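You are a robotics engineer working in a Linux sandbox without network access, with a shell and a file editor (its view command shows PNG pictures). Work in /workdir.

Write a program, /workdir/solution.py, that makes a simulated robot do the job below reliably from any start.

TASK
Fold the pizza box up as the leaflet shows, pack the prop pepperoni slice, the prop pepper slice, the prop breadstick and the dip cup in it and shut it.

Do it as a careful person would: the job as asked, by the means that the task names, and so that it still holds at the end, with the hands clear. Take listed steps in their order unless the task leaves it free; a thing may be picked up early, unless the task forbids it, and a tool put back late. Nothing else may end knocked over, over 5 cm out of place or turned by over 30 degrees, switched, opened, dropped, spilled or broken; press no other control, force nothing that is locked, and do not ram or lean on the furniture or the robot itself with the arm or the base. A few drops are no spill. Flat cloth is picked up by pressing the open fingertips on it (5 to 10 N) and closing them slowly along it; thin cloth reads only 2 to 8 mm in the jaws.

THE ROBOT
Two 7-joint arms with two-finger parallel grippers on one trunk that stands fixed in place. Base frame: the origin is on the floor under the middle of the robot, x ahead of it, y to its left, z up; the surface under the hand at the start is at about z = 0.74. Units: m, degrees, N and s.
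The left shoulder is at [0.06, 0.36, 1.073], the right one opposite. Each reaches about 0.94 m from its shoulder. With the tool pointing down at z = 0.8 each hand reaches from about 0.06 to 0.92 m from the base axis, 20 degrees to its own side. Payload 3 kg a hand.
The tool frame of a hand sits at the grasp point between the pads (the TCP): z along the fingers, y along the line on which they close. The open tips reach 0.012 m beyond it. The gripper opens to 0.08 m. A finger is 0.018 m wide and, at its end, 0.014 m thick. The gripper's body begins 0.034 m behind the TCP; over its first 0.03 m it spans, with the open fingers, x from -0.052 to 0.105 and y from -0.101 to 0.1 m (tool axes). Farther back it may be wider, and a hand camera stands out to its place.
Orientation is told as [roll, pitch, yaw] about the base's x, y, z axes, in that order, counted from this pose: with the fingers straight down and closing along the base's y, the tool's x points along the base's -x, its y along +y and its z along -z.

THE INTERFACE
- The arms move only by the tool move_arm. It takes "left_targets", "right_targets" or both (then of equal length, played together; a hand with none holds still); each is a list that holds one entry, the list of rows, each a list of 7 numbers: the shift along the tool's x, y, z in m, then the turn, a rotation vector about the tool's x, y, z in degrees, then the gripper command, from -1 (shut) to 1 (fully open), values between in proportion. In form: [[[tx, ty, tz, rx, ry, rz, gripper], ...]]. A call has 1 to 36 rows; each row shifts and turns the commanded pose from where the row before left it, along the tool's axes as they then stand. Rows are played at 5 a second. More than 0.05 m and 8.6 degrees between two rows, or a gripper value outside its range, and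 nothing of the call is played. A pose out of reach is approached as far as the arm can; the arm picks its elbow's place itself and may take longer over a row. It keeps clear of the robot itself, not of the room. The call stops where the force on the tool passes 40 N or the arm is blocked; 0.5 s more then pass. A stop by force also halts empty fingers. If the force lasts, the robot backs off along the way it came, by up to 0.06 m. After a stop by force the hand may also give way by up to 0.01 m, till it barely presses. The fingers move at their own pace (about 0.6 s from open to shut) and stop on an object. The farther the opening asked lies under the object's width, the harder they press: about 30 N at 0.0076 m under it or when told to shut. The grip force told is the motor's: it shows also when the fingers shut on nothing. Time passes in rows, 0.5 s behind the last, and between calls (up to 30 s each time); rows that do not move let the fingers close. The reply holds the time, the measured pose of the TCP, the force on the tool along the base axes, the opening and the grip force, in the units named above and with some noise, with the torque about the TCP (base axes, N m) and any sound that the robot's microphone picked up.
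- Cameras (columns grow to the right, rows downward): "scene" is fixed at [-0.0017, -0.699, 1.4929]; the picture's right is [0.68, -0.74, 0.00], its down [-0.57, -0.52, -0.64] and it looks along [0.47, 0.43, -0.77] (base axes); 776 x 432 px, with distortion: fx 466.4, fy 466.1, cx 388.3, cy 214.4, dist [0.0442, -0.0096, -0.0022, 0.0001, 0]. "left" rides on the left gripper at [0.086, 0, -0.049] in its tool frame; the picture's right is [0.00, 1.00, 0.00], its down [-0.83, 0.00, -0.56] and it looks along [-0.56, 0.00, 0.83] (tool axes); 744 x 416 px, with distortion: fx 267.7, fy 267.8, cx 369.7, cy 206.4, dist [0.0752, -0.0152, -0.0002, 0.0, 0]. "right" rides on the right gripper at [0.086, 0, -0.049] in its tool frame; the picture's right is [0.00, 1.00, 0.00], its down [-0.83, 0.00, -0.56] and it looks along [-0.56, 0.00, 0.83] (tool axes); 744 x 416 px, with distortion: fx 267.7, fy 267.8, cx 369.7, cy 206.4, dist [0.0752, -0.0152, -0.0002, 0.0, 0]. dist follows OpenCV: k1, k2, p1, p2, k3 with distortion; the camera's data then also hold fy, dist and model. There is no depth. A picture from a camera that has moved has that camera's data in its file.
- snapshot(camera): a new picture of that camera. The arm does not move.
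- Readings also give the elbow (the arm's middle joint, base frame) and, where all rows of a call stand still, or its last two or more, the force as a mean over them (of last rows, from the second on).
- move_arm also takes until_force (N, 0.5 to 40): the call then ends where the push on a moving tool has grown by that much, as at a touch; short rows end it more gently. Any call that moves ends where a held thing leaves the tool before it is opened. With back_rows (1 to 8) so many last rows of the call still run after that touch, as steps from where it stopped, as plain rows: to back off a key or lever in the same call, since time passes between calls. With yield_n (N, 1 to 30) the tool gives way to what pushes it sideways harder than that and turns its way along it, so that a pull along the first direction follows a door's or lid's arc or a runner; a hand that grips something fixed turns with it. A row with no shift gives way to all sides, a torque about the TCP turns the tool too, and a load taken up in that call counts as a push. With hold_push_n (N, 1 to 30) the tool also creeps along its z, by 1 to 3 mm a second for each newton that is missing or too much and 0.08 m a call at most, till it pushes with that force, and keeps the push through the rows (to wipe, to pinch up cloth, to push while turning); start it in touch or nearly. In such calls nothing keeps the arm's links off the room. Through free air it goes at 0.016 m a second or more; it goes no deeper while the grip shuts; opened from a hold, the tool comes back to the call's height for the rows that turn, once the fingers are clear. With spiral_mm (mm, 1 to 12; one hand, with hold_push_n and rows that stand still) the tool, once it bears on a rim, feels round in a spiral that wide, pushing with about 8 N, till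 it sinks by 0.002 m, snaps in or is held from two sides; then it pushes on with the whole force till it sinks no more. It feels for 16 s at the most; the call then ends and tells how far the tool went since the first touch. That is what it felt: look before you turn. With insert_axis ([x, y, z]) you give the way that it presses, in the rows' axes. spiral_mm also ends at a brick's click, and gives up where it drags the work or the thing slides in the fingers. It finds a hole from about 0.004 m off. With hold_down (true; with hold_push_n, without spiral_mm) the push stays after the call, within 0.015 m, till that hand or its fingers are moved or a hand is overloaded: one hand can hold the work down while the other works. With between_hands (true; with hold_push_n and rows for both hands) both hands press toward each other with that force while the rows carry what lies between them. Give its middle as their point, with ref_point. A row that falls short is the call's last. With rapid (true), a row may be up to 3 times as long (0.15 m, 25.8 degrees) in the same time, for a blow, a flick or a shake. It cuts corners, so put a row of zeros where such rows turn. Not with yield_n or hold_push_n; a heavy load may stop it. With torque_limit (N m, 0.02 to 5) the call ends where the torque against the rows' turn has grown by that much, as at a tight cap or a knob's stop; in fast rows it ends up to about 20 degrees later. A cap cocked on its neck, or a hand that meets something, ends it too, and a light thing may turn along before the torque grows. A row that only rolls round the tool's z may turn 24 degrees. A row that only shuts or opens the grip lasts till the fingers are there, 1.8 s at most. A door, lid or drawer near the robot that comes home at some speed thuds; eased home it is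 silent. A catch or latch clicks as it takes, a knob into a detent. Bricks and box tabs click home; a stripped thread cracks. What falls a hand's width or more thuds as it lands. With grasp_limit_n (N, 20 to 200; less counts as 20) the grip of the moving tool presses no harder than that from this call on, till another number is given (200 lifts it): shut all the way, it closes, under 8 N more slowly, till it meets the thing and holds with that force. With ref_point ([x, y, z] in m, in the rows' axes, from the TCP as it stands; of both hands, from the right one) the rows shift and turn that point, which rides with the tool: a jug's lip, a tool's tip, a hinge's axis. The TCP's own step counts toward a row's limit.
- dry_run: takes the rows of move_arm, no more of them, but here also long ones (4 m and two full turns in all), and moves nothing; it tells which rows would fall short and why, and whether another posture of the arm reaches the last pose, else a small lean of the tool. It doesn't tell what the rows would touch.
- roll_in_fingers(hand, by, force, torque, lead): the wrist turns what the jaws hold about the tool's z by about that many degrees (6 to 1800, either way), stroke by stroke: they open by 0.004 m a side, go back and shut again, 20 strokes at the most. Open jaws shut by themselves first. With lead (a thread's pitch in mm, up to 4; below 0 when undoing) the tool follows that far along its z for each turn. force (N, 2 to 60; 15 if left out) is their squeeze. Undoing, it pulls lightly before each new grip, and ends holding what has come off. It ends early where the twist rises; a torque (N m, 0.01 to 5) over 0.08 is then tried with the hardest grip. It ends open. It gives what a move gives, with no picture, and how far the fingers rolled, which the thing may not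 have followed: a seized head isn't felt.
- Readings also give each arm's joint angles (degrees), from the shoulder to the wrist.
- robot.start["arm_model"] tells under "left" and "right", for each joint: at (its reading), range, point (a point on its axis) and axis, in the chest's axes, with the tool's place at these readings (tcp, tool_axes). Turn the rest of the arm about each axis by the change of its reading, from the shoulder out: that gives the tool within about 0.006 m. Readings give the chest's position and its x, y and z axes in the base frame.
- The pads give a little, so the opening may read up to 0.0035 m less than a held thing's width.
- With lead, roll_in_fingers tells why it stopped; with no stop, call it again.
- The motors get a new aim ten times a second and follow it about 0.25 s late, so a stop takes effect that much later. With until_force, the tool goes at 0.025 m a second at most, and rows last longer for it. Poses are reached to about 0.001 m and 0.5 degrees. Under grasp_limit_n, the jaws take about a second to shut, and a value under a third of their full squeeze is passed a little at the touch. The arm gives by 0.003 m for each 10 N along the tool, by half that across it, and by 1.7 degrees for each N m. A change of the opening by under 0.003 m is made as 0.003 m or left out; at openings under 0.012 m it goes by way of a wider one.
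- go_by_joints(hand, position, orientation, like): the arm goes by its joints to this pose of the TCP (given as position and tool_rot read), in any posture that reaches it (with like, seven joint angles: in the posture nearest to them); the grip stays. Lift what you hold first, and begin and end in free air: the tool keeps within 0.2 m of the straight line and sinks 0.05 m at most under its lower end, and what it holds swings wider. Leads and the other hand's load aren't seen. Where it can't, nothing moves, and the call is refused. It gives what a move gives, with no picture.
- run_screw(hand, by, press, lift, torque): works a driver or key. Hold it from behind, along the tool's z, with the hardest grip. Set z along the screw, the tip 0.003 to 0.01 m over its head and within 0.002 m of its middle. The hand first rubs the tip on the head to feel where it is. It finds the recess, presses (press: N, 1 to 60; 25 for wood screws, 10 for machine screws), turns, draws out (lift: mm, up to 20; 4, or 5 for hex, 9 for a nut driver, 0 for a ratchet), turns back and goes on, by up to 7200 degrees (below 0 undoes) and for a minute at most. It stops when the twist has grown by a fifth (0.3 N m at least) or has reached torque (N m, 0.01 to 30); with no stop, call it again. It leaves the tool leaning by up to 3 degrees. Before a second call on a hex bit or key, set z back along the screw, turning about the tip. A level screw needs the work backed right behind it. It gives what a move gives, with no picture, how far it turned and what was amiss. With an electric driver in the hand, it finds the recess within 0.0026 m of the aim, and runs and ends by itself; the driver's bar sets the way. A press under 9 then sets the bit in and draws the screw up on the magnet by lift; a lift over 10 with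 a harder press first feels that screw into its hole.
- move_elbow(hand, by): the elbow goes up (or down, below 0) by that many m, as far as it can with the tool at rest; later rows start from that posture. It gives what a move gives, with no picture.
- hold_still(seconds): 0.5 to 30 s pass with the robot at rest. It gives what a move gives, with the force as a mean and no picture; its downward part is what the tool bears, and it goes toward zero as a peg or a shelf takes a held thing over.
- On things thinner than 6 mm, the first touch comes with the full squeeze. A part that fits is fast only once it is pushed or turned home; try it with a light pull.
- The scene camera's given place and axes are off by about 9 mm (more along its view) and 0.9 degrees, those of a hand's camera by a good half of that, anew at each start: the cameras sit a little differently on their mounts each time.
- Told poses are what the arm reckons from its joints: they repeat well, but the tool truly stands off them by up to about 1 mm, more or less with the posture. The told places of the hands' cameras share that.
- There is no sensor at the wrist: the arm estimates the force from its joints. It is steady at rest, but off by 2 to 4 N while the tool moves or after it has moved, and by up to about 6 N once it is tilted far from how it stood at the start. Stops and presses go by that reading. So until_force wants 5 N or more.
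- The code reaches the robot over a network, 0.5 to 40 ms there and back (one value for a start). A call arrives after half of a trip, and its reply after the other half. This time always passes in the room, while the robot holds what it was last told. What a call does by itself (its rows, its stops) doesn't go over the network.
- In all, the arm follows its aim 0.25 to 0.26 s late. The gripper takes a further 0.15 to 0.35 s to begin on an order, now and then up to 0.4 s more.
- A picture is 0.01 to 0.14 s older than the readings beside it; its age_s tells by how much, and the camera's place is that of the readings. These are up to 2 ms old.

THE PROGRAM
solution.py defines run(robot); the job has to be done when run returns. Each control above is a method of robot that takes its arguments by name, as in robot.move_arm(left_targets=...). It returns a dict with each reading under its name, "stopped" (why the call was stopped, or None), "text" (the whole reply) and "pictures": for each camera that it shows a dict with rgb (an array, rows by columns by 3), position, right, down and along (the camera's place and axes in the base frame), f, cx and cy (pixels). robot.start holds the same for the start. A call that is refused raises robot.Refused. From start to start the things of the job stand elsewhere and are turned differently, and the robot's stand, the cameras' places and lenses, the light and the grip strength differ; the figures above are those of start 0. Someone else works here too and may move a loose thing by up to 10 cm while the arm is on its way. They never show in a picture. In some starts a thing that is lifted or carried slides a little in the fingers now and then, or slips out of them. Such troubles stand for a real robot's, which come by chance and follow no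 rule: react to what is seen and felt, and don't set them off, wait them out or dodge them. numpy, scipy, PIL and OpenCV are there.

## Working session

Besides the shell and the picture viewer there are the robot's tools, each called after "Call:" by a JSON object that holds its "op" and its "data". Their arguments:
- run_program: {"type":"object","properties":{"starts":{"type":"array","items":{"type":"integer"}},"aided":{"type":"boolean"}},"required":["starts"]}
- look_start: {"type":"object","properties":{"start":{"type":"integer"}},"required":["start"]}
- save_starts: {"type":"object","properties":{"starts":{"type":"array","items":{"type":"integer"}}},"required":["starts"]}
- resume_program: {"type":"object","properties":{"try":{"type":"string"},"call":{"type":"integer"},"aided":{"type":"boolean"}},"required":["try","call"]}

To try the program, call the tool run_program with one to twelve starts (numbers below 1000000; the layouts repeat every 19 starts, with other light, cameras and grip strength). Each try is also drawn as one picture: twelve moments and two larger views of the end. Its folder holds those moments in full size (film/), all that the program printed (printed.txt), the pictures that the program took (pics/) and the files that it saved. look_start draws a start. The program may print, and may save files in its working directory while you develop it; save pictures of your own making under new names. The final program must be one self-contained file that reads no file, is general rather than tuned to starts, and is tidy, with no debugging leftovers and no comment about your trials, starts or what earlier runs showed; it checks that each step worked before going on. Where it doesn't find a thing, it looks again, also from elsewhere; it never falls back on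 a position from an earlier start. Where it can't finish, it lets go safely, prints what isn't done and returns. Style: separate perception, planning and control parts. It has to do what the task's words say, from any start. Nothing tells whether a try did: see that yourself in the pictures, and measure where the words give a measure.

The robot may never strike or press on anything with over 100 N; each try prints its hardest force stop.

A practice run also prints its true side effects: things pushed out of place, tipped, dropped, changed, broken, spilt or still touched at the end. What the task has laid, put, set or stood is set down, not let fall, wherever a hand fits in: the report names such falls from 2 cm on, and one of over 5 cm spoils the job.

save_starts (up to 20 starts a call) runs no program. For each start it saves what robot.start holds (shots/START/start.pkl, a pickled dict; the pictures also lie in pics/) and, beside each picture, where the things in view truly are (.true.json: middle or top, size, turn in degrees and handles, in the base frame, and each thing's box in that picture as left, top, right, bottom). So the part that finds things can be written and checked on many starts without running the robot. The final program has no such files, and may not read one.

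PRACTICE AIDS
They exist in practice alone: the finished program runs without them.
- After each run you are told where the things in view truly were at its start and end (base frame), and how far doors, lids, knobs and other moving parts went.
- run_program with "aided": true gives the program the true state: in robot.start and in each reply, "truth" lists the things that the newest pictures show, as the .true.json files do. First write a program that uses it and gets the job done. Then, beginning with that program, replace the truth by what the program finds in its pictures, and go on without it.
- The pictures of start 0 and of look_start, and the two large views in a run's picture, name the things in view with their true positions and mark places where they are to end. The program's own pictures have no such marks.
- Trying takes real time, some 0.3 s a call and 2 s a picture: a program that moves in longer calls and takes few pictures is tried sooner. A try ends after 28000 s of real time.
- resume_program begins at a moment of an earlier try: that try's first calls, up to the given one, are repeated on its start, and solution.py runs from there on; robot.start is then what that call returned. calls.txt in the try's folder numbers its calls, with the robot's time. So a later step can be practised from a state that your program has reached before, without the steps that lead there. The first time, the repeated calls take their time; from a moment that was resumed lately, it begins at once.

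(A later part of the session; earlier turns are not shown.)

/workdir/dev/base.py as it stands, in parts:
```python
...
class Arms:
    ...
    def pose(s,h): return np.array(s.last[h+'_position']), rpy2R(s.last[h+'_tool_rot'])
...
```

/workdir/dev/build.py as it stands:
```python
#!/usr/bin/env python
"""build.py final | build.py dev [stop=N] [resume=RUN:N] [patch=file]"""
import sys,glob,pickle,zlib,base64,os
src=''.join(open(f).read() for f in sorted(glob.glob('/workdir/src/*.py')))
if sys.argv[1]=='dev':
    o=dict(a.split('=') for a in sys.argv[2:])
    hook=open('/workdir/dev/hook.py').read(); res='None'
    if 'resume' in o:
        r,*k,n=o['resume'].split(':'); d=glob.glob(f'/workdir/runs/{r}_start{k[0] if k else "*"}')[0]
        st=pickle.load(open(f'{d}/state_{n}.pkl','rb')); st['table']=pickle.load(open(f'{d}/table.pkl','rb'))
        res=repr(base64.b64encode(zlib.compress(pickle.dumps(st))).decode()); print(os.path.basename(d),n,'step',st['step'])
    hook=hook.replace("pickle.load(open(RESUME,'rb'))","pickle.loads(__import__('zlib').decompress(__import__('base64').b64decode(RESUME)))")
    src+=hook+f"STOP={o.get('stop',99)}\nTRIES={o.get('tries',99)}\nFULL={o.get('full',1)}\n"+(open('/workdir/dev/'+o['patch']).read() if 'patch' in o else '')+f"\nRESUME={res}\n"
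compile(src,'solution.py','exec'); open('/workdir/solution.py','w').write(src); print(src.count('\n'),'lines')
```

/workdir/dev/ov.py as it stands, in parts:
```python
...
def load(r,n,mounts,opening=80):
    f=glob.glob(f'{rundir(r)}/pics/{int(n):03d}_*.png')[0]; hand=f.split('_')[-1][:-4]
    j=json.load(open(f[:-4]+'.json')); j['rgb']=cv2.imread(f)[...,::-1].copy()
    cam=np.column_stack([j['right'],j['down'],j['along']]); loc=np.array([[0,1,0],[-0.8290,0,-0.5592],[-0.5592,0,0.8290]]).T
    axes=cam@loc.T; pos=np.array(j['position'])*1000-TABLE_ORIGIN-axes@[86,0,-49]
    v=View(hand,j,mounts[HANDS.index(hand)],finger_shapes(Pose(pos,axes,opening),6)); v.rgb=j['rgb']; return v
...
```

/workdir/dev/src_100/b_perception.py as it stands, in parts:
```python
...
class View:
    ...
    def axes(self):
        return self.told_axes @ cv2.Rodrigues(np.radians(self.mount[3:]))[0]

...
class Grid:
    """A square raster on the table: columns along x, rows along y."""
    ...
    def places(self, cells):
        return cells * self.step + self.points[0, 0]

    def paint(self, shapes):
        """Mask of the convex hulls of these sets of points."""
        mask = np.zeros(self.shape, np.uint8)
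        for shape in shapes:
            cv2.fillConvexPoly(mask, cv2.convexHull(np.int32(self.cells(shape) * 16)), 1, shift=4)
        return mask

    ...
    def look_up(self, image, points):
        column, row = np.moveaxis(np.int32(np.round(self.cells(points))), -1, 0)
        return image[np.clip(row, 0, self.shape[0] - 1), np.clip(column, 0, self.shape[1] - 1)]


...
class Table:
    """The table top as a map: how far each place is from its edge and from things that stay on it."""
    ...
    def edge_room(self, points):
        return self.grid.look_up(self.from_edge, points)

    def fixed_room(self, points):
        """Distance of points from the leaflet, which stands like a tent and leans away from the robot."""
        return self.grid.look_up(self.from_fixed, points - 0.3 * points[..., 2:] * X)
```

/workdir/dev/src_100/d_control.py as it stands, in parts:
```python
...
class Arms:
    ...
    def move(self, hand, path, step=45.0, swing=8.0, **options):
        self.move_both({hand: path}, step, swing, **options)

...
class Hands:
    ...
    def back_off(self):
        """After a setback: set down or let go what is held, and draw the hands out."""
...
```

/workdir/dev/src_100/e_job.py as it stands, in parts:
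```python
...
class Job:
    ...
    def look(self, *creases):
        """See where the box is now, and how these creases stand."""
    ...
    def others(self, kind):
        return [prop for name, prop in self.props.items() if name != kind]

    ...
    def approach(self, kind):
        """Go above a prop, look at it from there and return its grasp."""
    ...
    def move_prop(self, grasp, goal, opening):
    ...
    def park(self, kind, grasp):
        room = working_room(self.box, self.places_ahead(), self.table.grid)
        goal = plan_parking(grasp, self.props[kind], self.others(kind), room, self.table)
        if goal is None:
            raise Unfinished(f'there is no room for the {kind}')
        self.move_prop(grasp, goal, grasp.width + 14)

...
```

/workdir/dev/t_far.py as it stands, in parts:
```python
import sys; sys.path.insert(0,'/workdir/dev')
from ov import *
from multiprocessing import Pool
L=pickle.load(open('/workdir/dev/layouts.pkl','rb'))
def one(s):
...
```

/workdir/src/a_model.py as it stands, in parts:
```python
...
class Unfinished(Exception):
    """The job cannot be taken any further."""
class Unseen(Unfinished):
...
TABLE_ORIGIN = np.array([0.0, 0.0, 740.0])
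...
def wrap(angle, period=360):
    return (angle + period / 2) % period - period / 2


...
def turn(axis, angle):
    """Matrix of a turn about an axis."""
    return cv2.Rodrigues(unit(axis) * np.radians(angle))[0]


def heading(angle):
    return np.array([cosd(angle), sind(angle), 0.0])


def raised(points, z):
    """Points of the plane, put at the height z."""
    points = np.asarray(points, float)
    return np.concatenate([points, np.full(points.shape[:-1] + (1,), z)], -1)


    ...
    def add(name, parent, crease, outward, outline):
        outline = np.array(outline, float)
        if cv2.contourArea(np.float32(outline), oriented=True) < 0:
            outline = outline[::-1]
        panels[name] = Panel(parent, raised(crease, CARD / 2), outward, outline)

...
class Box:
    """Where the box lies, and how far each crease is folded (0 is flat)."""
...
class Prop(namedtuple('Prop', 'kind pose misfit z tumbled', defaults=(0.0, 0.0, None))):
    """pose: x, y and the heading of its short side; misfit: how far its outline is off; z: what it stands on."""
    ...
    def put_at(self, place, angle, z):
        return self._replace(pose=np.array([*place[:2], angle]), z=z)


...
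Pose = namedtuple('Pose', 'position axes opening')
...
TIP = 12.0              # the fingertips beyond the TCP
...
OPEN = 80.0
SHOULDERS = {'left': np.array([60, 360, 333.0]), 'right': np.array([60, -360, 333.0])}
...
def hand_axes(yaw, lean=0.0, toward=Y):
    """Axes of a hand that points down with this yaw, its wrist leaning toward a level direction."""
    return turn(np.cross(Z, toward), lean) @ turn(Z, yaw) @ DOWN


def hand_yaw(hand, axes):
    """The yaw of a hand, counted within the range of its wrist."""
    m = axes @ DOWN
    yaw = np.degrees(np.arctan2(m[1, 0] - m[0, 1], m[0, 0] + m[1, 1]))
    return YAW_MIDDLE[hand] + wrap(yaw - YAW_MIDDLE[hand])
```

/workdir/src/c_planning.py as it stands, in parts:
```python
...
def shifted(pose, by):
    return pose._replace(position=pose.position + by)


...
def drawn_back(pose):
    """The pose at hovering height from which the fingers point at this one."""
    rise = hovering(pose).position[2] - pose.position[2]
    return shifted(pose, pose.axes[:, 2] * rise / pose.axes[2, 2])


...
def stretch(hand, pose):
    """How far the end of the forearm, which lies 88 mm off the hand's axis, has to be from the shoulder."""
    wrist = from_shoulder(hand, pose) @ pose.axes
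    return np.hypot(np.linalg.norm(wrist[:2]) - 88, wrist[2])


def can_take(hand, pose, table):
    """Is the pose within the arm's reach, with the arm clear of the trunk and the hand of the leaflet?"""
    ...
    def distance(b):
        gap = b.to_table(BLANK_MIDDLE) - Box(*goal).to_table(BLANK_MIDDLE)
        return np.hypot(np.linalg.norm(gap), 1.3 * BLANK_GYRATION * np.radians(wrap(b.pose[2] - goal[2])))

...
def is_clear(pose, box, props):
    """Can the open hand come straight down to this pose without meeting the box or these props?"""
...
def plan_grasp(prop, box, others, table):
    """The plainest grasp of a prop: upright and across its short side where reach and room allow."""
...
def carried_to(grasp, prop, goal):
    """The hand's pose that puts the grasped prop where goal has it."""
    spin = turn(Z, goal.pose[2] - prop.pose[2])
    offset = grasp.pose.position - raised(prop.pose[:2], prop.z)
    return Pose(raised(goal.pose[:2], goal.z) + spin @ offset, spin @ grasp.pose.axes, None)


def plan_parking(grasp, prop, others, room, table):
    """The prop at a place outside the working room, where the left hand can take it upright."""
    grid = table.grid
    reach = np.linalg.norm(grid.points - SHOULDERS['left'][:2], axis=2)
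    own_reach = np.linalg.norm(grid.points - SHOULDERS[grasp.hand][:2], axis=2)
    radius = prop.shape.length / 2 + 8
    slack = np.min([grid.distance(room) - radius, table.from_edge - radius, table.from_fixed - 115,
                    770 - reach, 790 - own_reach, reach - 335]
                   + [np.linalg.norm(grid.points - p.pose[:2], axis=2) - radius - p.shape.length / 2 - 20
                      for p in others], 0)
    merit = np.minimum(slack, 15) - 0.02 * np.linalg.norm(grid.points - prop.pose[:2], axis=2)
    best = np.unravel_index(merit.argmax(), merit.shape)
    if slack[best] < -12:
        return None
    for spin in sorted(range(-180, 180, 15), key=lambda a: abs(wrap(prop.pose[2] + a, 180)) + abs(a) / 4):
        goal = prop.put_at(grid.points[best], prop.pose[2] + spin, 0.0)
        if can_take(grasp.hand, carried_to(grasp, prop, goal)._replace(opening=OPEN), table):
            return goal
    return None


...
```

```bash
cd /workdir && cat > dev/p_far.py <<'E'
import re
def PATCH(job,spy):
    def truth(kind):
        for t in spy.r.dry_run(left_targets=[[[0.]*7]]).get('truth',[]):
            if t['name'].endswith(kind): return np.array([*(np.array(t['centre'])*1000-TABLE_ORIGIN),t.get('yaw',0)])
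    def scan():
        for yaw,lean in ((0,0),(-20,28),(-190,-28),(-190,-44)):
            at=job.arms.command['left']; axes=hand_axes(yaw)@turn(Y,lean)
            if axes[0,2]<-0.01: axes=hand_axes(yaw)@turn(Y,-lean)
            ps=[Pose(np.array([600,300,200.]),hand_axes(yaw/2),None),Pose(np.array([700,300,150.]),axes,None)]+[Pose(np.array([x,250,30.]),axes,None) for x in range(820,990,5)]
            rows=[]
            for q in ps:
                rows.append([float(x) for x in (*(at.axes.T@(q.position-at.position)/1000),*Rotation.from_matrix(at.axes.T@q.axes).as_rotvec(degrees=True),1)]); at=q
            t=spy.r.dry_run(left_targets=[rows])['text']; bad=sorted({int(x) for x in re.findall(r'[rR]ow (\d+)',t)})
            print('reach',yaw,lean,bad[:2],round(stretch('left',ps[bad[0]-1]),1) if bad else t[:200])
    def far(bearing,D):
        return SHOULDERS['left'][:2]+np.sqrt(D*D-315**2)*heading(bearing)[:2]
    def test():
        job.look(); scan()
        for kind,bearing,D,yaw in (('pepperoni slice',-8,955,80),('pepper slice',-8,945,-5),('dip cup',-8,930,0),('breadstick',-8,958,70),('breadstick',-8,925,35)):
          try:
            goal=job.props[kind].put_at(far(bearing,D),yaw,0.0)
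            gg=plan_grasp(goal,job.box,job.others(kind),job.table)
            if gg is None: print(kind,'no grasp'); continue
            g=job.approach(kind); here=job.props[kind].pose[:2]
            if not g.upright: job.park(kind,g); job.look(); g=job.approach(kind); here=job.props[kind].pose[:2]
            p=job.props[kind]
            for a in (yaw,yaw+180):
                st=p.put_at(here,a,0.0)
                if can_take('left',carried_to(g,p,st)._replace(opening=OPEN),job.table) and abs(hand_yaw('left',carried_to(g,p,st).axes)-hand_yaw('left',g.pose.axes))<120: break
            job.move_prop(g,st,g.width+14); job.props[kind]=goal.put_at(here,yaw,0.0)
            g2=gg._replace(pose=shifted(gg.pose,raised(here-goal.pose[:2],0)))
            job.arms.move('left',[drawn_back(g2.pose)]*2)
            job.move_prop(g2,goal,g2.width+14); job.look()
            print(kind,'put at',goal.pose,'true',truth(kind),'seen',job.props[kind].pose)
            g=job.approach(kind); p=job.props[kind]
            print('  grasp lean',round(np.degrees(np.arccos(-g.pose.axes[2,2]))),'yaw',round(hand_yaw('left',g.pose.axes)),'w',g.width,'off',round(np.linalg.norm((g.pose.position+TIP*g.pose.axes[:,2])[:2]-p.pose[:2])),'stretch',round(stretch('left',g.pose)),'seen',p.pose)
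            job.park(kind,g); goal=job.props[kind]; job.look(); print('  parked',goal.pose,'true',truth(kind))
          except Setback as e: print(kind,'SETBACK',e,spy.trace[-1][:200]); job.hands.back_off(); job.look()
        raise Unfinished('end')
    job.lay_out=test
E
python dev/build.py dev full=0 patch=p_far.py
```

```text
2142 lines
```

Call:
{"op": "run_program", "data": {"starts": [116], "aided": true}}

```text
start 116: the program ran to its end; ended at 219 s after 153 calls; force stops 0; side effects: none; picture: runs/101_start116/film.png
truly, at the start (base frame, m): pizza box middle [0.619, -0.096, 0.741], turned 175.0 degrees; prop pepperoni slice middle [0.863, 0.255, 0.751], turned -178.0 degrees; pizza box inside top [0.619, -0.098, 0.743], turned 175.0 degrees; prop pepper slice middle [0.635, 0.196, 0.751], turned -89.0 degrees; prop breadstick middle [0.702, 0.346, 0.751], turned 120.0 degrees; dip cup middle [0.475, 0.231, 0.753], turned 51.0 degrees; pizza box back wall middle [0.609, -0.218, 0.741], turned to -0.0 degrees (shut 90.0, open 0.0); pizza box left side middle [0.736, -0.105, 0.741], turned to 0.0 degrees (shut 90.0, open 0.0); pizza box right side middle [0.502, -0.086, 0.741], turned to 0.0 degrees (shut 90.0, open 0.0); pizza box front wall middle [0.629, 0.026, 0.741], turned to -0.0 degrees (shut 90.0, open 0.0); pizza box left back ear middle [0.726, -0.227, 0.741], turned to 0.0 degrees (shut 90.0, open 0.0); pizza box right back ear middle [0.493, -0.208, 0.741], turned to 0.0 degrees (shut 90.0, open 0.0); pizza box wall top middle [0.631, 0.055, 0.741], turned to -0.0 degrees (shut 90.0, open 0.0); pizza box left front ear middle [0.745, 0.017, 0.741], turned to -0.0 degrees (shut 90.0, open 0.0); pizza box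 right front ear middle [0.512, 0.036, 0.741], turned to -0.0 degrees (shut 90.0, open 0.0); pizza box inner wall middle [0.633, 0.083, 0.741], turned to 0.0 degrees (shut 90.0, open 0.0)
truly, at the end (base frame, m): pizza box middle [0.619, -0.096, 0.741], turned 175.0 degrees; prop pepperoni slice middle [0.859, 0.231, 0.751], turned -104.0 degrees; pizza box inside top [0.619, -0.098, 0.743], turned 175.0 degrees; prop pepper slice middle [0.944, 0.237, 0.751], turned 175.0 degrees; prop breadstick middle [0.702, 0.346, 0.751], turned 120.0 degrees; dip cup middle [0.475, 0.231, 0.753], turned 51.0 degrees; pizza box right lid wing middle [0.493, -0.329, 0.741], turned to 0.0 degrees (shut 90.0, open 0.0); pizza box lid middle [0.6, -0.334, 0.741], turned to 0.0 degrees (shut 90.0, open 0.0); pizza box lid flap middle [0.591, -0.446, 0.741], turned to 0.0 degrees (shut 90.0, open 0.0); pizza box right back ear middle [0.493, -0.208, 0.741], turned to 0.0 degrees (shut 90.0, open 0.0); pizza box back wall middle [0.609, -0.218, 0.741], turned to -0.0 degrees (shut 90.0, open 0.0); pizza box left lid wing middle [0.706, -0.346, 0.741], turned to 0.0 degrees (shut 90.0, open 0.0); pizza box inner wall middle [0.633, 0.083, 0.741], turned to 0.0 degrees (shut 90.0, open 0.0); pizza box right front ear middle [0.512, 0.036, 0.741], turned to -0.0 degrees (shut 90.0, open 0.0); pizza box wall top middle [0.631, 0.055, 0.741], turned to -0.0 degrees (shut 90.0, open 0.0); pizza box front wall middle [0.629, 0.026, 0.741], turned to -0.0 degrees (shut 90.0, open 0.0)
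truly, parts that move: pizza box back wall turns from 90 (shut) to 0 (open) degrees: -0 at the start, -0 to -0 on the way, -0 at the end; pizza box left side turns from 90 (shut) to 0 (open) degrees: 0 at the start, 0 to 0 on the way, 0 at the end; pizza box right side turns from 90 (shut) to 0 (open) degrees: 0 at the start, 0 to 0 on the way, 0 at the end; pizza box front wall turns from 90 (shut) to 0 (open) degrees: -0 at the start, -0 to -0 on the way, -0 at the end; pizza box left back ear turns from 90 (shut) to 0 (open) degrees: 0 at the start, 0 to 0 on the way, 0 at the end; pizza box right back ear turns from 90 (shut) to 0 (open) degrees: 0 at the start, 0 to 0 on the way, 0 at the end; pizza box wall top turns from 90 (shut) to 0 (open) degrees: -0 at the start, -0 to -0 on the way, -0 at the end; pizza box left front ear turns from 90 (shut) to 0 (open) degrees: -0 at the start, -0 to -0 on the way, -0 at the end
reach 0 0 [11] 725.5
reach -20 28 [26] 724.9
reach -190 -28 [26] 723.3
reach -190 -44 [29] 719.9
pepperoni slice SETBACK the prop is not where it was seen 50 pick_up:1600 t=76 l [779.5 279.8  47.4] F[-1.6 -1.   2.2] w77.7 r [ 517.5 -347.2  239.9] F[ 1.4  0.9 -1.3] w79.5 J[ 1 51 -2 100 -50 -10 -137] [ -7 -8 8 143 2 45 5] 
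pepper slice put at [942.3 236.   -5. ] true [944. 237.  11. 175.] seen [942.3 236.   -5. ]
STOPPED lay the blank out : the pepper slice is nowhere to be seen
clicks 0 cpu 11 real 304s
```

```bash
cd /workdir && d=runs/101_start116; cat $d/looks.txt; sed -n 25,75p $d/trace.txt | cut -c1-110 | grep -n "pick_up\|carry\|set_down\|test" | head -30; ls $d/pics | grep png | tr '\n' ' '; grep -n "^def find_props" -B75 -A75 src/b_perception.py | sed -n 1,170p
```

```text
#16 t16 find places 500.0 q0.00 [618.1 -94.4  -4.7] err[-0.8  1.5 -0. ] 
#21 t25  q0.96 [618.5 -94.3  -4.6] err[-0.4  1.7  0. ] 
  park pepperoni [864.1 255.6   2.2]->[810. 276.] left lean w74
#37 t47  q0.94 [618.5 -94.3  -4.6] err[-0.4  1.7  0. ] 
   SETBACK 50 pick_up:1600 t=76 l [779.5 279.8  47.4] F[-1.6 -1.   2.2] w77.7 r [ 517.5 -347.2  239.9] F[ 1.4  0.9 -1.3] w79.5 J[ 1 51 -2 100 -50 -10 -137] [ -7 -8 8 143 2 45 5] 
#60 t91  q0.94 [618.7 -94.5  -4.6] err[-0.2  1.5  0. ] 
#87 t142  q0.96 [618.8 -94.5  -4.7] err[-0.1  1.5 -0. ] 
   SETBACK 142 go:1298 t=213 l [519.8 121.2 329.6] F[-0.1  0.4 -0.3] w79.8 r [ 519.7 -252.3  330. ] F[ 0.1 -1.1  0.3] w80.1 J[ 45 -5 -17 124 -2 60 -136] [ 17 -13 -3 133 -1 59 -151] 
3:40 pick_up:1600 t=53 l [809.8 274.9  49.1] F[ 0.  -0.8  0.2] w80.1 r [ 517.6 -347.   239.9] F[ 1.8  0.2 -0.2] 
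4:42 pick_up:1604 t=55 l [808.6 274.5  19.5] F[ 0.  -0.6  0.1] w80.1 r [ 517.6 -347.   239.9] F[ 2.  -0.3  0.1] 
5:43 pick_up:1606 t=58 l [808.6 274.6  19.6] F[ 0.1 -0.6  0. ] w54.6 r [ 517.6 -347.   239.9] F[ 2.  -0.2  0.1] 
6:44 carry:1619 t=59 l [807.9 274.6  52.7] F[-1.2 -0.6 -1.2] w54.6 r [ 517.8 -347.   239.8] F[ 2.4 -1.1  0.1] w7
7:45 carry:1619 t=62 l [808.8 274.7  53.4] F[-1.3 -0.2 -0.7] w54.6 r [ 517.5 -347.   239.9] F[ 1.1 -0.5  0.3] w7
8:46 carry:1617 t=65 l [809.1 274.1  19.7] F[-0.1 -0.4  0.7] w54.6 r [ 517.6 -347.1  239.9] F[ 1.1 -0.5  0.3] w7
9:47 set_down:1634 t=66 l [808.9 274.1  19.1] F[ 0.1 -0.4 -0.2] w67.5 r [ 517.6 -347.   239.9] F[ 1.2 -0.5  0.3]
10:48 set_down:1635 t=68 l [808.6 274.3 142.3] F[-0.5 -0.7 -0.5] w67.5 r [ 517.6 -347.   239.9] F[ 0.7 -0.1  0.5]
11:49 test:2132 t=74 l [691.3 295.  139.4] F[-0.4 -0.2  1.5] w77.7 r [ 517.6 -346.7  239.9] F[-0.3 -0.5  0.6] w79
12:50 pick_up:1600 t=76 l [779.5 279.8  47.4] F[-1.6 -1.   2.2] w77.7 r [ 517.5 -347.2  239.9] F[ 1.4  0.9 -1.3] 
21:63 pick_up:1600 t=95 l [636.4 196.   49.8] F[-0.6 -0.7  0. ] w77.7 r [ 517.3 -347.1  240.1] F[-0.7 -1.  -2.1] 
22:65 pick_up:1604 t=97 l [635.8 196.5  19.6] F[ 0.3 -1.1  1.2] w77.7 r [ 517.3 -347.   240.2] F[-1.1 -1.5 -1.2] 
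23:66 pick_up:1606 t=100 l [635.5 196.7  19.5] F[ 1.1 -0.4  0.3] w54.6 r [ 517.4 -346.9  240.1] F[-1.  -1.4 -1.2]
24:67 carry:1619 t=101 l [635.3 196.4  54.2] F[-0.3  0.4 -0.1] w54.6 r [ 517.4 -346.9  240.1] F[-0.4 -0.8 -1.2] w
25:68 carry:1619 t=105 l [635.5 196.7  53.7] F[-0.8 -1.  -0.8] w54.6 r [ 517.4 -346.9  240.1] F[-0.5 -0.8 -1.1] w
26:69 carry:1617 t=107 l [635.8 195.5  19.7] F[-0.2 -0.8  2.2] w54.6 r [ 517.3 -347.   240.1] F[-0.5 -1.6 -1.3] w
27:70 set_down:1634 t=109 l [635.8 195.7  18.6] F[ 0.3 -1.1 -0.3] w67.5 r [ 517.4 -346.9  240.1] F[-0.5 -1.6 -1.3
28:71 set_down:1635 t=111 l [634.6 196.3 142. ] F[-0.2 -1.5 -0.7] w67.5 r [ 517.4 -346.9  240.1] F[ 0.1 -0.9 -1. 
29:72 test:2132 t=114 l [509.3 207.4 138.8] F[-1.7 -1.3  1.8] w79.5 r [ 517.4 -346.9  240.1] F[ 1.   0.6 -0.8] w7
30:73 pick_up:1600 t=116 l [627.6 196.7  45.8] F[-1.8 -1.   0.4] w79.5 r [ 517.3 -346.6  240.1] F[ 1.   0.7 -1. ]
31:75 pick_up:1604 t=118 l [626.5 197.3  16.4] F[-1.1 -2.4  1.8] w79.5 r [ 517.3 -346.5  240.1] F[ 1.   0.7 -1. ]
32:76 pick_up:1606 t=120 l [626.4 197.5  16.4] F[-0.8 -2.6  1.9] w73.8 r [ 517.3 -346.6  240.1] F[ 1.   0.8 -1. ]
33:77 carry:1619 t=121 l [626.6 196.9  51.1] F[-0.4 -1.4  0.4] w73.8 r [ 517.4 -346.5  240.1] F[ 2.3  0.1 -0.2] w
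34:78 carry:1619 t=126 l [933.3 235.6  52.4] F[-2.6 -2.   1. ] w73.8 r [ 517.1 -346.7  240.2] F[ 0.  -1.3  0.3] w
35:79 carry:1617 t=128 l [934.5 237.1  25.7] F[-2.4 -1.8  0.5] w73.8 r [ 517.2 -346.8  240.2] F[ 0.2 -1.2  0.2] w
36:80 set_down:1634 t=130 l [934.6 237.   25.7] F[-2.2 -2.   0.2] w80.1 r [ 517.2 -346.9  240.2] F[ 0.2 -1.2  0.3
37:81 set_down:1635 t=132 l [934.4 236.4 138.7] F[-1.5 -1.6  2.3] w80.1 r [ 517.2 -346.8  240.2] F[-0.3 -1.3  1. 
000_left.png 000_right.png 000_scene.png 004_left.png 005_right.png 012_left.png 013_right.png 017_left.png 018_right.png 024_left.png 025_right.png 031_left.png 034_left.png 048_left.png 049_right.png 051_left.png 054_left.png 067_left.png 077_left.png 078_right.png 080_left.png 083_left.png 096_left.png 111_left.png 112_right.png 116_left.png 122_left.png 123_right.png 127_left.png 128_right.png 133_left.png 134_right.png 140_left.png 141_right.png 145_left.png 146_right.png 151_left.png 152_right.png 156_left.png 157_right.png 164_left.png 165_right.png 171_left.png 172_right.png 176_left.png 177_right.png 261-    """How well the pictures bear out the edges of the box, or of the panels beyond one crease."""
262-    total = 0.0
263-    for view in views:
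264-        edges = EDGES.visible(view, box, only)
265-        if edges:
266-            offset, found = measure_edges(view, edges, 2.5)
267-            total += np.sum(found * np.exp(-0.5 * (offset / 1.5) ** 2) - 0.3)
268-    return total
269-
270-
271-def covers_table(views, box, only):
272-    """How much of the panels beyond a crease would stand where the pictures show bare table."""
273-    points = np.vstack([0.75 * corners + 0.25 * corners.mean(0)
274-                        for name, corners in zip(PANELS, box.corners()) if hangs_on(name, only)])
275-    return sum(np.sum((view.sample(view.tint, pixels) > TABLE_TINT) & (view.sample(view.usable, pixels) > 0.99))
276-               for view in views for pixels in [view.project(points)])
277-
278-
279-def search_creases(views, box, crease, guesses):
280-    """The box with the guess (angles by crease, all beyond this one) that suits the pictures clearly best."""
281-    boxes = [box] + [box.folded(guess) for guess in guesses]
282-    return max(boxes, key=lambda b: agreement(views, b, crease) - 2 * covers_table(views, b, crease) + 5 * (b is box))
283-
284-
285-def search_box(views, box, reach, turns, step=6.0):
286-    """The place near the box's where its outline best matches what is not table."""
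287-    size = step * int(470 / step)
288-    area, patch = Grid(box.origin, reach + size, step), Grid(box.origin, size, step)
289-    seen = [np.float32(np.where(tint > TABLE_TINT, -1, 1) * usable)
290-            for tint, usable in (view.from_above(area) for view in views)]
291-    best = (-np.inf, box.pose)
292-    for angle in turns:
293-        corners = box.moved_to(box.pose + [0, 0, angle]).corners()
294-        score = 0
295-        for view, image in zip(views, seen):
296-            shape = patch.paint([view.on_table(c) for c in corners])
297-            core = 1 - patch.grown(1 - shape, 30)
298-            pattern = np.float32(2.0 * shape - patch.grown(shape, 30) - 0.7 * core)
299-            score = score + cv2.matchTemplate(image, pattern, cv2.TM_CCORR)
300-        _, top, _, cell = cv2.minMaxLoc(score)
301-        shift = (np.array(cell) - (len(score) - 1) / 2) * step
302-        best = max(best, (top, box.pose + [*shift, angle]), key=lambda b: b[0])
303-    return box.moved_to(best[1])
304-
305-
306-# --- The props and the table ------------------------------------------------------------
307-
308-CUP_TOP, CUP_RING = 26, 19.5
309-BEARINGS = np.array([heading(a)[:2] for a in range(0, 360, 3)]).T
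310-
311-
312-def fit_prop(view, outline, prop):
313-    """Lay the outline of a prop over one seen from above."""
314-    extent = (outline @ BEARINGS).max(0)
315-
316-    def misfit(guess):
317-        swell = guess[3]
318-        gaps = (view.on_table(prop._replace(pose=guess[:3]).hull) @ BEARINGS).max(0) + swell - extent
319-        return np.append(gaps, 5 * swell)
320-
321-    middle, _, angle = cv2.minAreaRect(np.float32(outline))
322-    best = min((least_squares(misfit, [*middle, angle + extra, 0], max_nfev=20)
323-                for extra in range(0, 360 if prop.tumbled else 180, 90)), key=lambda fit: fit.cost)
324-    return prop._replace(pose=best.x[:3], misfit=np.sqrt(np.mean(best.fun ** 2)))
325-
326-
327-def name_slice(view, prop):
328-    """Tell the slices apart by their topping: green rings or red discs. One that lies face down has no name."""
329-    topping = np.array([(x, y, prop.z + 16) for x in np.arange(-20, 21, 1.0) for y in np.arange(-29, 30, 1.0)])
330-    pixels = view.project(topping @ turn(Z, prop.pose[2]).T + raised(prop.pose[:2], 0))
331-    low, quarter, high = np.percentile(view.sample(view.greenness, pixels), [8, 25, 92])
332-    kind, least_contrast = ('pepper slice', 0.1) if quarter > PEPPER_GREEN else ('pepperoni slice', 0.3)
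333-    return prop._replace(kind=kind if high - low > least_contrast else 'slice')
334-
335-
336:def find_props(view, grid, box, within, known=()):
337-    """The props, other than the known ones, that a view shows whole on a grid, inside the mask within."""
338-    tint, usable = view.from_above(grid)
339-    food = usable & within & (tint < FOOD_TINT)
340-    card = grid.paint([view.on_table(c) for c in box.corners()])
341-    near_card = grid.grown(card, 6) > 0
342-    pale = usable & within & (tint < TABLE_TINT) & ~near_card & (grid.grown(food, 5) == 0)
343-    food &= grid.grown(grid.paint([view.on_table(prop.hull) for prop in known]), 3) == 0
344-    props = []
345-    for kinds, mask in ((('pepper slice', 'breadstick'), food), (('dip cup',), pale)):
346-        mask = cv2.morphologyEx(np.uint8(mask), cv2.MORPH_OPEN, np.ones((5, 5), np.uint8))
347-        for contour in cv2.findContours(mask, cv2.RETR_EXTERNAL, cv2.CHAIN_APPROX_NONE)[0]:
348-            if not 900 < cv2.contourArea(contour) * grid.step ** 2 < 12000:
349-                continue
350-            outline = grid.places(contour[:, 0])
351-            blob = grid.paint([outline])
352-            ring = grid.grown(blob, 8) > grid.grown(blob, 4)
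353-            if not usable[ring].all() or np.mean((within & ((tint > TABLE_TINT) | near_card))[ring]) < 0.6:
354-                continue
355-            on_card = card[blob > 0].mean() > 0.6
356-            options = [Prop(kind, None, z=CARD * on_card) for kind in kinds]
357-            if 'dip cup' in kinds and np.mean(tint[ring] > TABLE_TINT) > 0.8:
358-                options += [Prop('dip cup', None, tumbled=way) for way in TUMBLED_CUP]
359-            prop = min((fit_prop(view, outline, option) for option in options),
360-                       key=lambda fit: fit.misfit + 0.5 * bool(fit.tumbled))
361-            if prop.misfit < (4 if on_card else 2.5):
362-                props.append(name_slice(view, prop) if 'slice' in prop.kind else prop)
363-    return props
364-
365-
366-def find_cup_on_card(view, box):
367-    """The cup, in a list, where it stands on or beside the white card.
368-
369-    It shows by the dark ring on its lid or, upside down, by its bright round bottom.
370-    """
371-    grid = Grid(box.to_table(BLANK_MIDDLE), 320, 1.0)
372-    pixels = view.project(raised(grid.points, CUP_TOP + CARD))
373-    red = view.sample(view.red, pixels) * view.sample(view.usable, pixels)
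374-    rings, discs = [], []
375-    for way in BEARINGS.T[::8]:
376-        inner, ring, outer = (cv2.warpAffine(red, np.column_stack([np.eye(2), -radius * way]), grid.shape)
377-                              for radius in (CUP_RING - 3.5, CUP_RING, CUP_RING + 2.5))
378-        rings.append((np.minimum(inner, outer) - ring) / (inner + 20))
379-        discs.append((inner - np.maximum(ring, outer)) / (inner + 20))
380-    card, bottom = grid.paint(box.corners()), grid.paint(box.corners()[:1])
381-    bare_bottom = 1 - grid.grown((bottom == 0) | (view.sample(view.tint, pixels) < FOOD_TINT), 14)
382-    for contrasts, area, least, tumbled in ((rings, grid.grown(card, 40), 0.04, None),
383-                                            (discs, bare_bottom, 0.08, 'on its lid')):
384-        _, contrast, _, cell = cv2.minMaxLoc(np.sort(contrasts, 0)[3] * area)
385-        if contrast > least:
386-            return [Prop('dip cup', np.append(grid.places(np.array(cell)), 0), 2.5, CARD * card[cell[::-1]], tumbled)]
387-    return []
388-
389-
390-def filled_share(view, prop):
391-    """How much of the place where a prop should stand shows something other than the table."""
392-    grid = Grid(prop.pose, 110, 1.5)
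393-    tint, usable = view.from_above(grid)
394-    inside = usable & (grid.grown(1 - grid.paint([view.on_table(prop.hull)]), 5) == 0)
395-    return np.sum(tint[inside] < TABLE_TINT) / max(1, inside.sum())
396-
397-
398-def best_sightings(views, grid, box, within, known=()):
399-    """Each kind of prop that the views show, as its steepest and cleanest view has it."""
400-    found = [(view, find_props(view, grid, box, within, known)) for view in views]
401-    if not any(prop.kind == 'dip cup' for _, props in found for prop in props):
402-        found += [(view, find_cup_on_card(view, box)) for view in views]
403-    sightings = [(np.linalg.norm(view.position[:2] - prop.pose[:2]) + 150 * prop.misfit, prop)
404-                 for view, props in found for prop in props]
405-    best = {}
406-    for _, prop in sorted(sightings, key=lambda sighting: sighting[0]):
407-        if all(np.linalg.norm(prop.pose[:2] - other.pose[:2]) > 25 for other in [*best.values(), *known]):
408-            best.setdefault(prop.kind, prop)
409-    return best
410-
411-
```

```bash
cd /workdir && python - <<'E'
import cv2,numpy as np
d='runs/101_start116/pics/'
ims=[cv2.imread(d+f) for f in ('054_left.png','067_left.png','116_left.png','127_left.png')]
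cv2.imwrite('v/a.png',np.vstack([np.hstack(ims[:2]),np.hstack(ims[2:])]))
E
```

```text
(no output)
```

View /workdir/v/a.png

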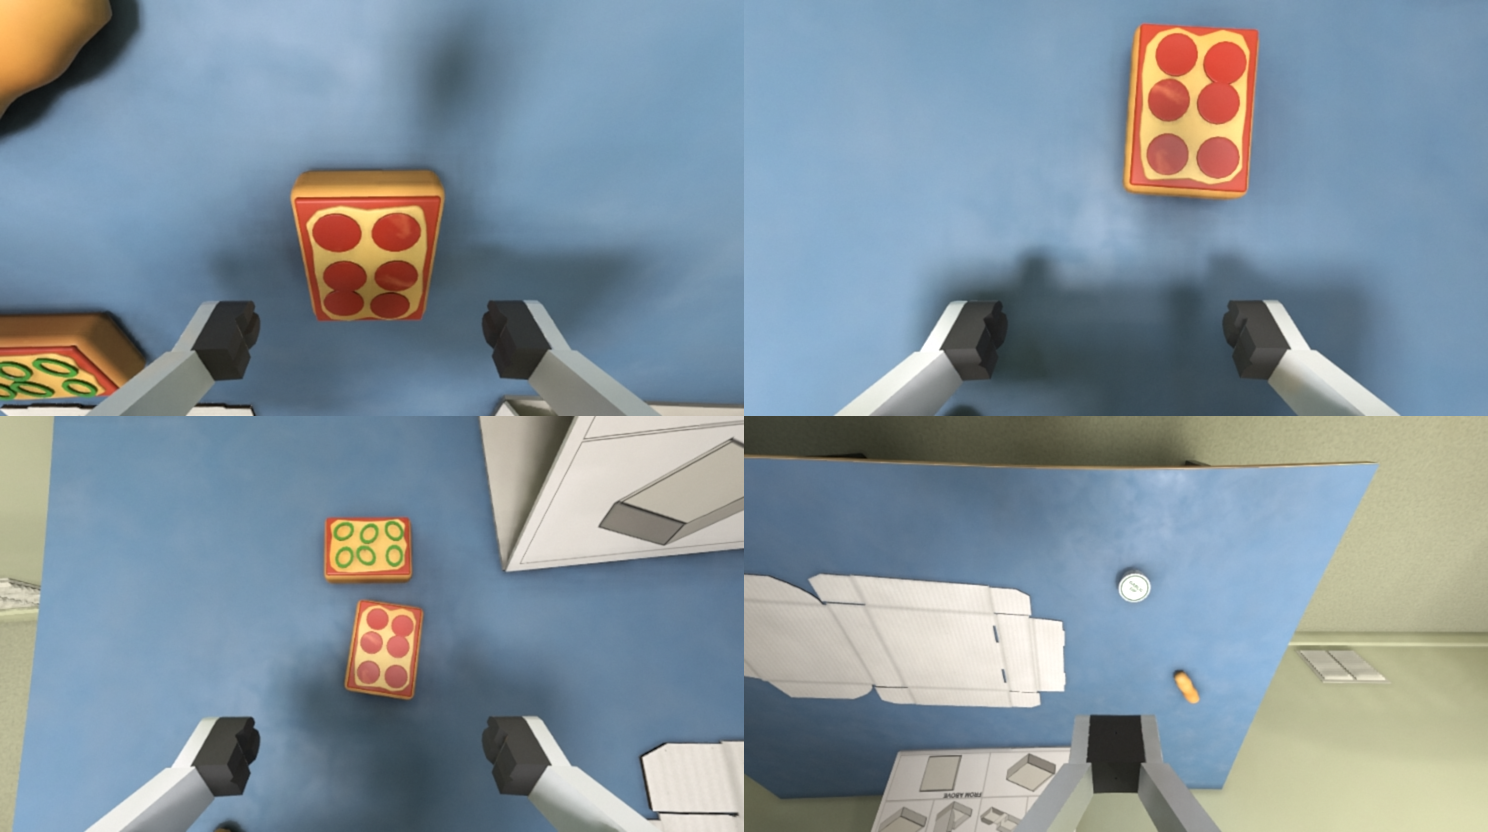

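```bash
cd /workdir && cat > dev/t_block.py <<'E'
import sys; sys.path.insert(0,'/workdir/dev')
from ov import *
from multiprocessing import Pool
L=pickle.load(open('/workdir/dev/layouts.pkl','rb'))
def one(s):
    d=L[s]; t=Table.__new__(Table); t.__dict__.update(d['table']); t.grid=Grid((550,-100),800,4.0)
    rng=np.random.default_rng(s); props={k:Prop(*p) for k,p in d['props'].items()}; out=[]
    far=Box(200,-600,0)
    for k,p in props.items():
        n=0
        while n<25:
            q=p.put_at(p.pose[:2]+(heading(rng.uniform(0,360))*rng.uniform(40,100))[:2],p.pose[2],0.0)
            oth=[o for kk,o in props.items() if kk!=k]
            g=Grid(q.pose,200,2.0); gap=g.look_up(g.distance(g.paint([o.hull for o in oth])),q.hull).min() if g.paint([o.hull for o in oth]).any() else 99
            if t.edge_room(q.hull).min()<4 or t.fixed_room(q.hull).min()<25 or gap<6: continue
            n+=1
            r='ok' if plan_grasp(q,far,oth,t) else 'blocked' if plan_grasp(q,far,[],t) else 'none'
            out.append((s,k,q.pose,r,gap))
    return out
with Pool(2) as p: R=sum(p.map(one,sorted(L)),[])
import collections
print(collections.Counter(r[3] for r in R)); print([(r[0],r[1],int(r[4])) for r in R if r[3]=='blocked'])
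E
time python dev/t_block.py; sed -n 84,105p src/c_planning.py
```

```text
Counter({'ok': 1873, 'none': 25, 'blocked': 2})
[(103, 'pepper slice', 7), (105, 'breadstick', 13)]

def survey_poses(wide):
    """Pairs of poses whose pictures cover the table."""
    spread = 130 * wide
    return [{hand: Pose(np.array([x, y + OUTWARD[hand] * spread, 330]), hand_axes(-OUTWARD[hand] * yaw), opening)
             for hand, y in (('left', left), ('right', right))}
            for x, left, right, yaw, opening in (
                (380, 200, -330, 0, 0), (540, 260, -400, 80, OPEN), (520, 200, -330, 165, OPEN))]


def viewing_poses(box):
    """Poses from which the two cameras show the whole box."""
    lid_is_up = box.angles['back wall'] > 15
    return {'left': on_box(box, (-80, 140, 228), hand_axes(0), OPEN),
            'right': on_box(box, (-80, -380, 280) if lid_is_up else (-80, -260, 228), hand_axes(0), OPEN)}


def tray_view(box):
    return {**viewing_poses(box), 'left': on_box(box, (0, 0, HOVER), hand_axes(-90), OPEN)}


def calibration_poses(box):
real	0m12.037s
user	0m21.672s
sys	0m0.167s
```

```bash
cd /workdir && python - <<'E'
s=open('dev/p_far.py').read()
s=s.replace("job.look(); scan()","job.look()")
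s=s.replace("(('pepperoni slice',-8,955,80),('pepper slice',-8,945,-5),('dip cup',-8,930,0),('breadstick',-8,958,70),('breadstick',-8,925,35))","(('pepperoni slice',-9,955,80),('pepper slice',-9,945,-5),('dip cup',-9,932,0),('breadstick',-9,958,70),('breadstick',-9,925,35))")
s=s.replace("print('  parked',goal.pose,'true',truth(kind))","print('  parked',goal.pose,'true',truth(kind)); g=job.approach(kind); job.move_prop(g,job.props[kind].put_at(here,job.props[kind].pose[2],0.0),g.width+14); job.look()")
s=s.replace("        for kind,bearing,D,yaw in","        for kind,bearing,D,yaw in [c for c in").replace("('breadstick',-9,925,35)):","('breadstick',-9,925,35)) for _ in (0,1)]:\n          if (kind,D) in done: continue")
s=s.replace("job.look(); print('  parked'","done.add((kind,D)); job.look(); print('  parked'").replace("    def test():\n","    def test():\n        done=set()\n")
open('dev/p_far.py','w').write(s)
E
python dev/build.py dev full=0 patch=p_far.py
```

```text
2144 lines
```

Call:
{"op": "run_program", "data": {"starts": [117], "aided": true}}

```text
start 117: the program ran to its end; ended at 552 s after 331 calls; force stops 0; side effects: none; picture: runs/102_start117/film.png
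truly, at the start (base frame, m): pizza box middle [0.643, -0.117, 0.741], turned 150.0 degrees; prop pepperoni slice middle [0.478, 0.217, 0.751], turned 111.0 degrees; pizza box inside top [0.643, -0.119, 0.743], turned 150.0 degrees; prop pepper slice middle [0.646, 0.308, 0.751], turned 128.0 degrees; prop breadstick middle [0.779, 0.35, 0.751], turned -109.0 degrees; dip cup middle [0.541, 0.36, 0.753], turned -30.0 degrees; pizza box right back ear middle [0.481, -0.164, 0.741], turned to 0.0 degrees (shut 90.0, open 0.0); pizza box right side middle [0.542, -0.058, 0.741], turned to 0.0 degrees (shut 90.0, open 0.0); pizza box right lid wing middle [0.429, -0.273, 0.741], turned to 0.0 degrees (shut 90.0, open 0.0); pizza box right front ear middle [0.604, 0.047, 0.741], turned to -0.0 degrees (shut 90.0, open 0.0); pizza box back wall middle [0.582, -0.223, 0.741], turned to -0.0 degrees (shut 90.0, open 0.0); pizza box lid middle [0.523, -0.324, 0.741], turned to 0.0 degrees (shut 90.0, open 0.0); pizza box front wall middle [0.705, -0.012, 0.741], turned to -0.0 degrees (shut 90.0, open 0.0)
truly, at the end (base frame, m): pizza box middle [0.643, -0.117, 0.741], turned 150.0 degrees; prop pepperoni slice middle [0.479, 0.219, 0.751], turned -9.0 degrees; pizza box inside top [0.643, -0.119, 0.743], turned 150.0 degrees; prop pepper slice middle [0.647, 0.309, 0.751], turned 175.0 degrees; prop breadstick middle [0.779, 0.352, 0.751], turned 6.0 degrees; dip cup middle [0.541, 0.358, 0.753], turned -29.0 degrees; pizza box right lid wing middle [0.429, -0.273, 0.741], turned to 0.0 degrees (shut 90.0, open 0.0); pizza box lid middle [0.523, -0.324, 0.741], turned to 0.0 degrees (shut 90.0, open 0.0); pizza box right front ear middle [0.604, 0.047, 0.741],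 turned to -0.0 degrees (shut 90.0, open 0.0); pizza box lid flap middle [0.466, -0.421, 0.741], turned to 0.0 degrees (shut 90.0, open 0.0); pizza box right back ear middle [0.481, -0.164, 0.741], turned to 0.0 degrees (shut 90.0, open 0.0); pizza box inner wall middle [0.734, 0.038, 0.741], turned to 0.0 degrees (shut 90.0, open 0.0); pizza box back wall middle [0.582, -0.223, 0.741], turned to -0.0 degrees (shut 90.0, open 0.0); pizza box wall top middle [0.719, 0.013, 0.741], turned to -0.0 degrees (shut 90.0, open 0.0); pizza box front wall middle [0.705, -0.012, 0.741], turned to -0.0 degrees (shut 90.0, open 0.0); pizza box left lid wing middle [0.614, -0.381, 0.741], turned to 0.0 degrees (shut 90.0, open 0.0)
truly, parts that move: pizza box right back ear turns from 90 (shut) to 0 (open) degrees: 0 at the start, 0 to 0 on the way, 0 at the end; pizza box right side turns from 90 (shut) to 0 (open) degrees: 0 at the start, 0 to 0 on the way, 0 at the end; pizza box right lid wing turns from 90 (shut) to 0 (open) degrees: 0 at the start, 0 to 0 on the way, 0 at the end; pizza box right front ear turns from 90 (shut) to 0 (open) degrees: -0 at the start, -0 to -0 on the way, -0 at the end; pizza box back wall turns from 90 (shut) to 0 (open) degrees: -0 at the start, -0 to -0 on the way, -0 at the end; pizza box lid turns from 90 (shut) to 0 (open) degrees: 0 at the start, 0 to 0 on the way, 0 at the end; pizza box front wall turns from 90 (shut) to 0 (open) degrees: -0 at the start, -0 to -0 on the way, -0 at the end; pizza box lid flap turns from 90 (shut) to 0 (open) degrees: 0 at the start, 0 to 0 on the way, 0 at the end
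pepperoni slice put at [950.5 219.   80. ] true [950. 219.  11.  80.] seen [950.5 219.   80. ]
  grasp lean 36 yaw -190 w 54 off 22 stretch 704 seen [948.6 218.5  80.3]
  parked [802.  224.   -9.7] true [802. 224.  11.  -9.]
pepper slice put at [940.  220.6  -5. ] true [940. 221.  11. 175.] seen [940.  220.6  -5. ]
  grasp lean 44 yaw -184 w 74 off 0 stretch 710 seen [939.1 221.3 175.6]
  parked [802.  224.  175.6] true [803. 222.  11. 175.]
dip cup put at [926.4 222.8   0. ] true [ 928.  223.   13. -118.] seen [926.2 221.8   4.1]
  grasp lean 36 yaw -181 w 46 off 0 stretch 703 seen [926.1 222.2  88.7]
  parked [802.  224.  178.7] true [802. 225.  13. -28.]
breadstick put at [953.6 218.5  70. ] true [ 953.  219.   11. -110.] seen [953.6 218.5  70. ]
  grasp lean 36 yaw -200 w 26 off 27 stretch 705 seen [952.5 219.5  70.1]
  parked [806.  244.  175.1] true [806. 244.  11.  -5.]
breadstick put at [919.  223.9  35. ] true [919. 225.  11.  36.] seen [916.7 223.8  35.6]
  grasp lean 30 yaw -51 w 26 off 0 stretch 710 seen [918.6 225.7  36.2]
  parked [806.  244.    6.2] true [807. 243.  11.   6.]
STOPPED lay the blank out : end
clicks 0 cpu 20 real 652s
```

```bash
cd /workdir && python - <<'E'
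import sys; sys.path.insert(0,'/workdir/dev'); from ed import *
sub(C,'def plan_parking(grasp, prop, others, room, table):','def plan_parking(grasp, prop, box, others, room, table):')
sub(C,'''    for spin in sorted(range(-180, 180, 15), key=lambda a: abs(wrap(prop.pose[2] + a, 180)) + abs(a) / 4):
        goal = prop.put_at(grid.points[best], prop.pose[2] + spin, 0.0)
        if can_take(grasp.hand, carried_to(grasp, prop, goal)._replace(opening=OPEN), table):
            return goal
    return None
''','''    cramped = None
    for spin in sorted(range(-180, 180, 15), key=lambda a: abs(wrap(prop.pose[2] + a, 180)) + abs(a) / 4):
        goal = prop.put_at(grid.points[best], prop.pose[2] + spin, 0.0)
        pose = carried_to(grasp, prop, goal)
        if can_take(grasp.hand, pose._replace(opening=OPEN), table):
            if is_clear(pose._replace(opening=grasp.width), box, others):
                return goal
            cramped = cramped or goal
    return cramped
''')
sub(J,'plan_parking(grasp, self.props[kind], self.others(kind), room, self.table)','plan_parking(grasp, self.props[kind], self.box, self.others(kind), room, self.table)')
E
cat > dev/t_push.py <<'E'
import sys,glob,pickle,numpy as np
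from multiprocessing import Pool
def mod(d):
    G={}; exec(''.join(open(f).read() for f in sorted(glob.glob(d+'/*.py'))),G); return G
OLD,NEW=mod('/workdir/dev/src_100'),mod('/workdir/src')
L=pickle.load(open('/workdir/dev/layouts.pkl','rb'))
def sim(G,d):
    t=G['Table'].__new__(G['Table']); t.__dict__.update(d['table']); t.grid=G['Grid']((550,-100),800,4.0)
    box=G['Box'](*d['box']); places=G['working_places'](t); props={k:G['Prop'](*p) for k,p in d['props'].items()}; log=[]
    for n in range(12):
        room=G['working_room'](box,places,t.grid); dist=t.grid.distance(room)
        for k in sorted(props,key=lambda k:-props[k].pose[1]):
            if t.grid.look_up(dist,props[k].hull).min()<4:
                oth=[p for kk,p in props.items() if kk!=k]; g=G['plan_grasp'](props[k],box,oth,t)
                if g is None: log.append('NOGRASP'); continue
                goal=G['plan_parking'](g,props[k],*([box] if G is NEW else []),oth,room,t)
                if goal is None: log.append('NOPARK'); continue
                props[k]=goal; log.append(f'{k[6]}{int(goal.pose[2])}')
        if np.all(np.abs(box.pose-places[0])<[14,18,4]): break
        p=G['plan_push'](box,places[0],t,props.values())
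        if p is None: log.append('NOPUSH'); break
        log.append(p.hand[0].upper()); box=p.result
    log+=['|']+[str(getattr(G['plan_grasp'](props[k],box,[],t),'upright',None))[0] for k in props]
    return ' '.join(log)
def one(s): return s,sim(OLD,L[s]),sim(NEW,L[s])
with Pool(2) as p:
    for s,a,b in p.map(one,sorted(L)): print(s,a,'' if a==b else '   ==>  '+b)
E
time python dev/t_push.py; python dev/lint.py
```

```text
100 o4 t0  -1 R R R | T T T T 
101 t-4 o171 R R R R | T T T F 
102 o-5 R R | T T T T 
103 o7 R R R R L | T T F F 
104 p184  -1 R R L | T T T F 
105 t170  180 o181 R R R | T T T T 
106 o3 t179 R R | T T T T 
107 p184 o0  1 R R R R | T T T T 
108  0 R L | T T T T 
109 p1  8 o4 t-11 R R R R | T T T T 
110 p178 t174  3 R R R | T T T T 
111 o8  4 p-1 R R R R R | T T T T 
112 R L | T F T T 
113 R R | T F T F 
114 o176 t167 p181 R R R R R | T T T T 
115 o180 t-1 R R R | T T T T 
116 p-1  0 R L | T T T F 
117 o170 R L R | T T T T 
118 p184 t4 R | T T T T 
unused def run
undefined set()
real	0m8.045s
user	0m14.035s
sys	0m0.572s
```

```bash
cd /workdir && python dev/build.py final && cp solution.py dev/final_103.py && awk 'length>120' solution.py | wc -l
```

```text
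1998 lines
0
```

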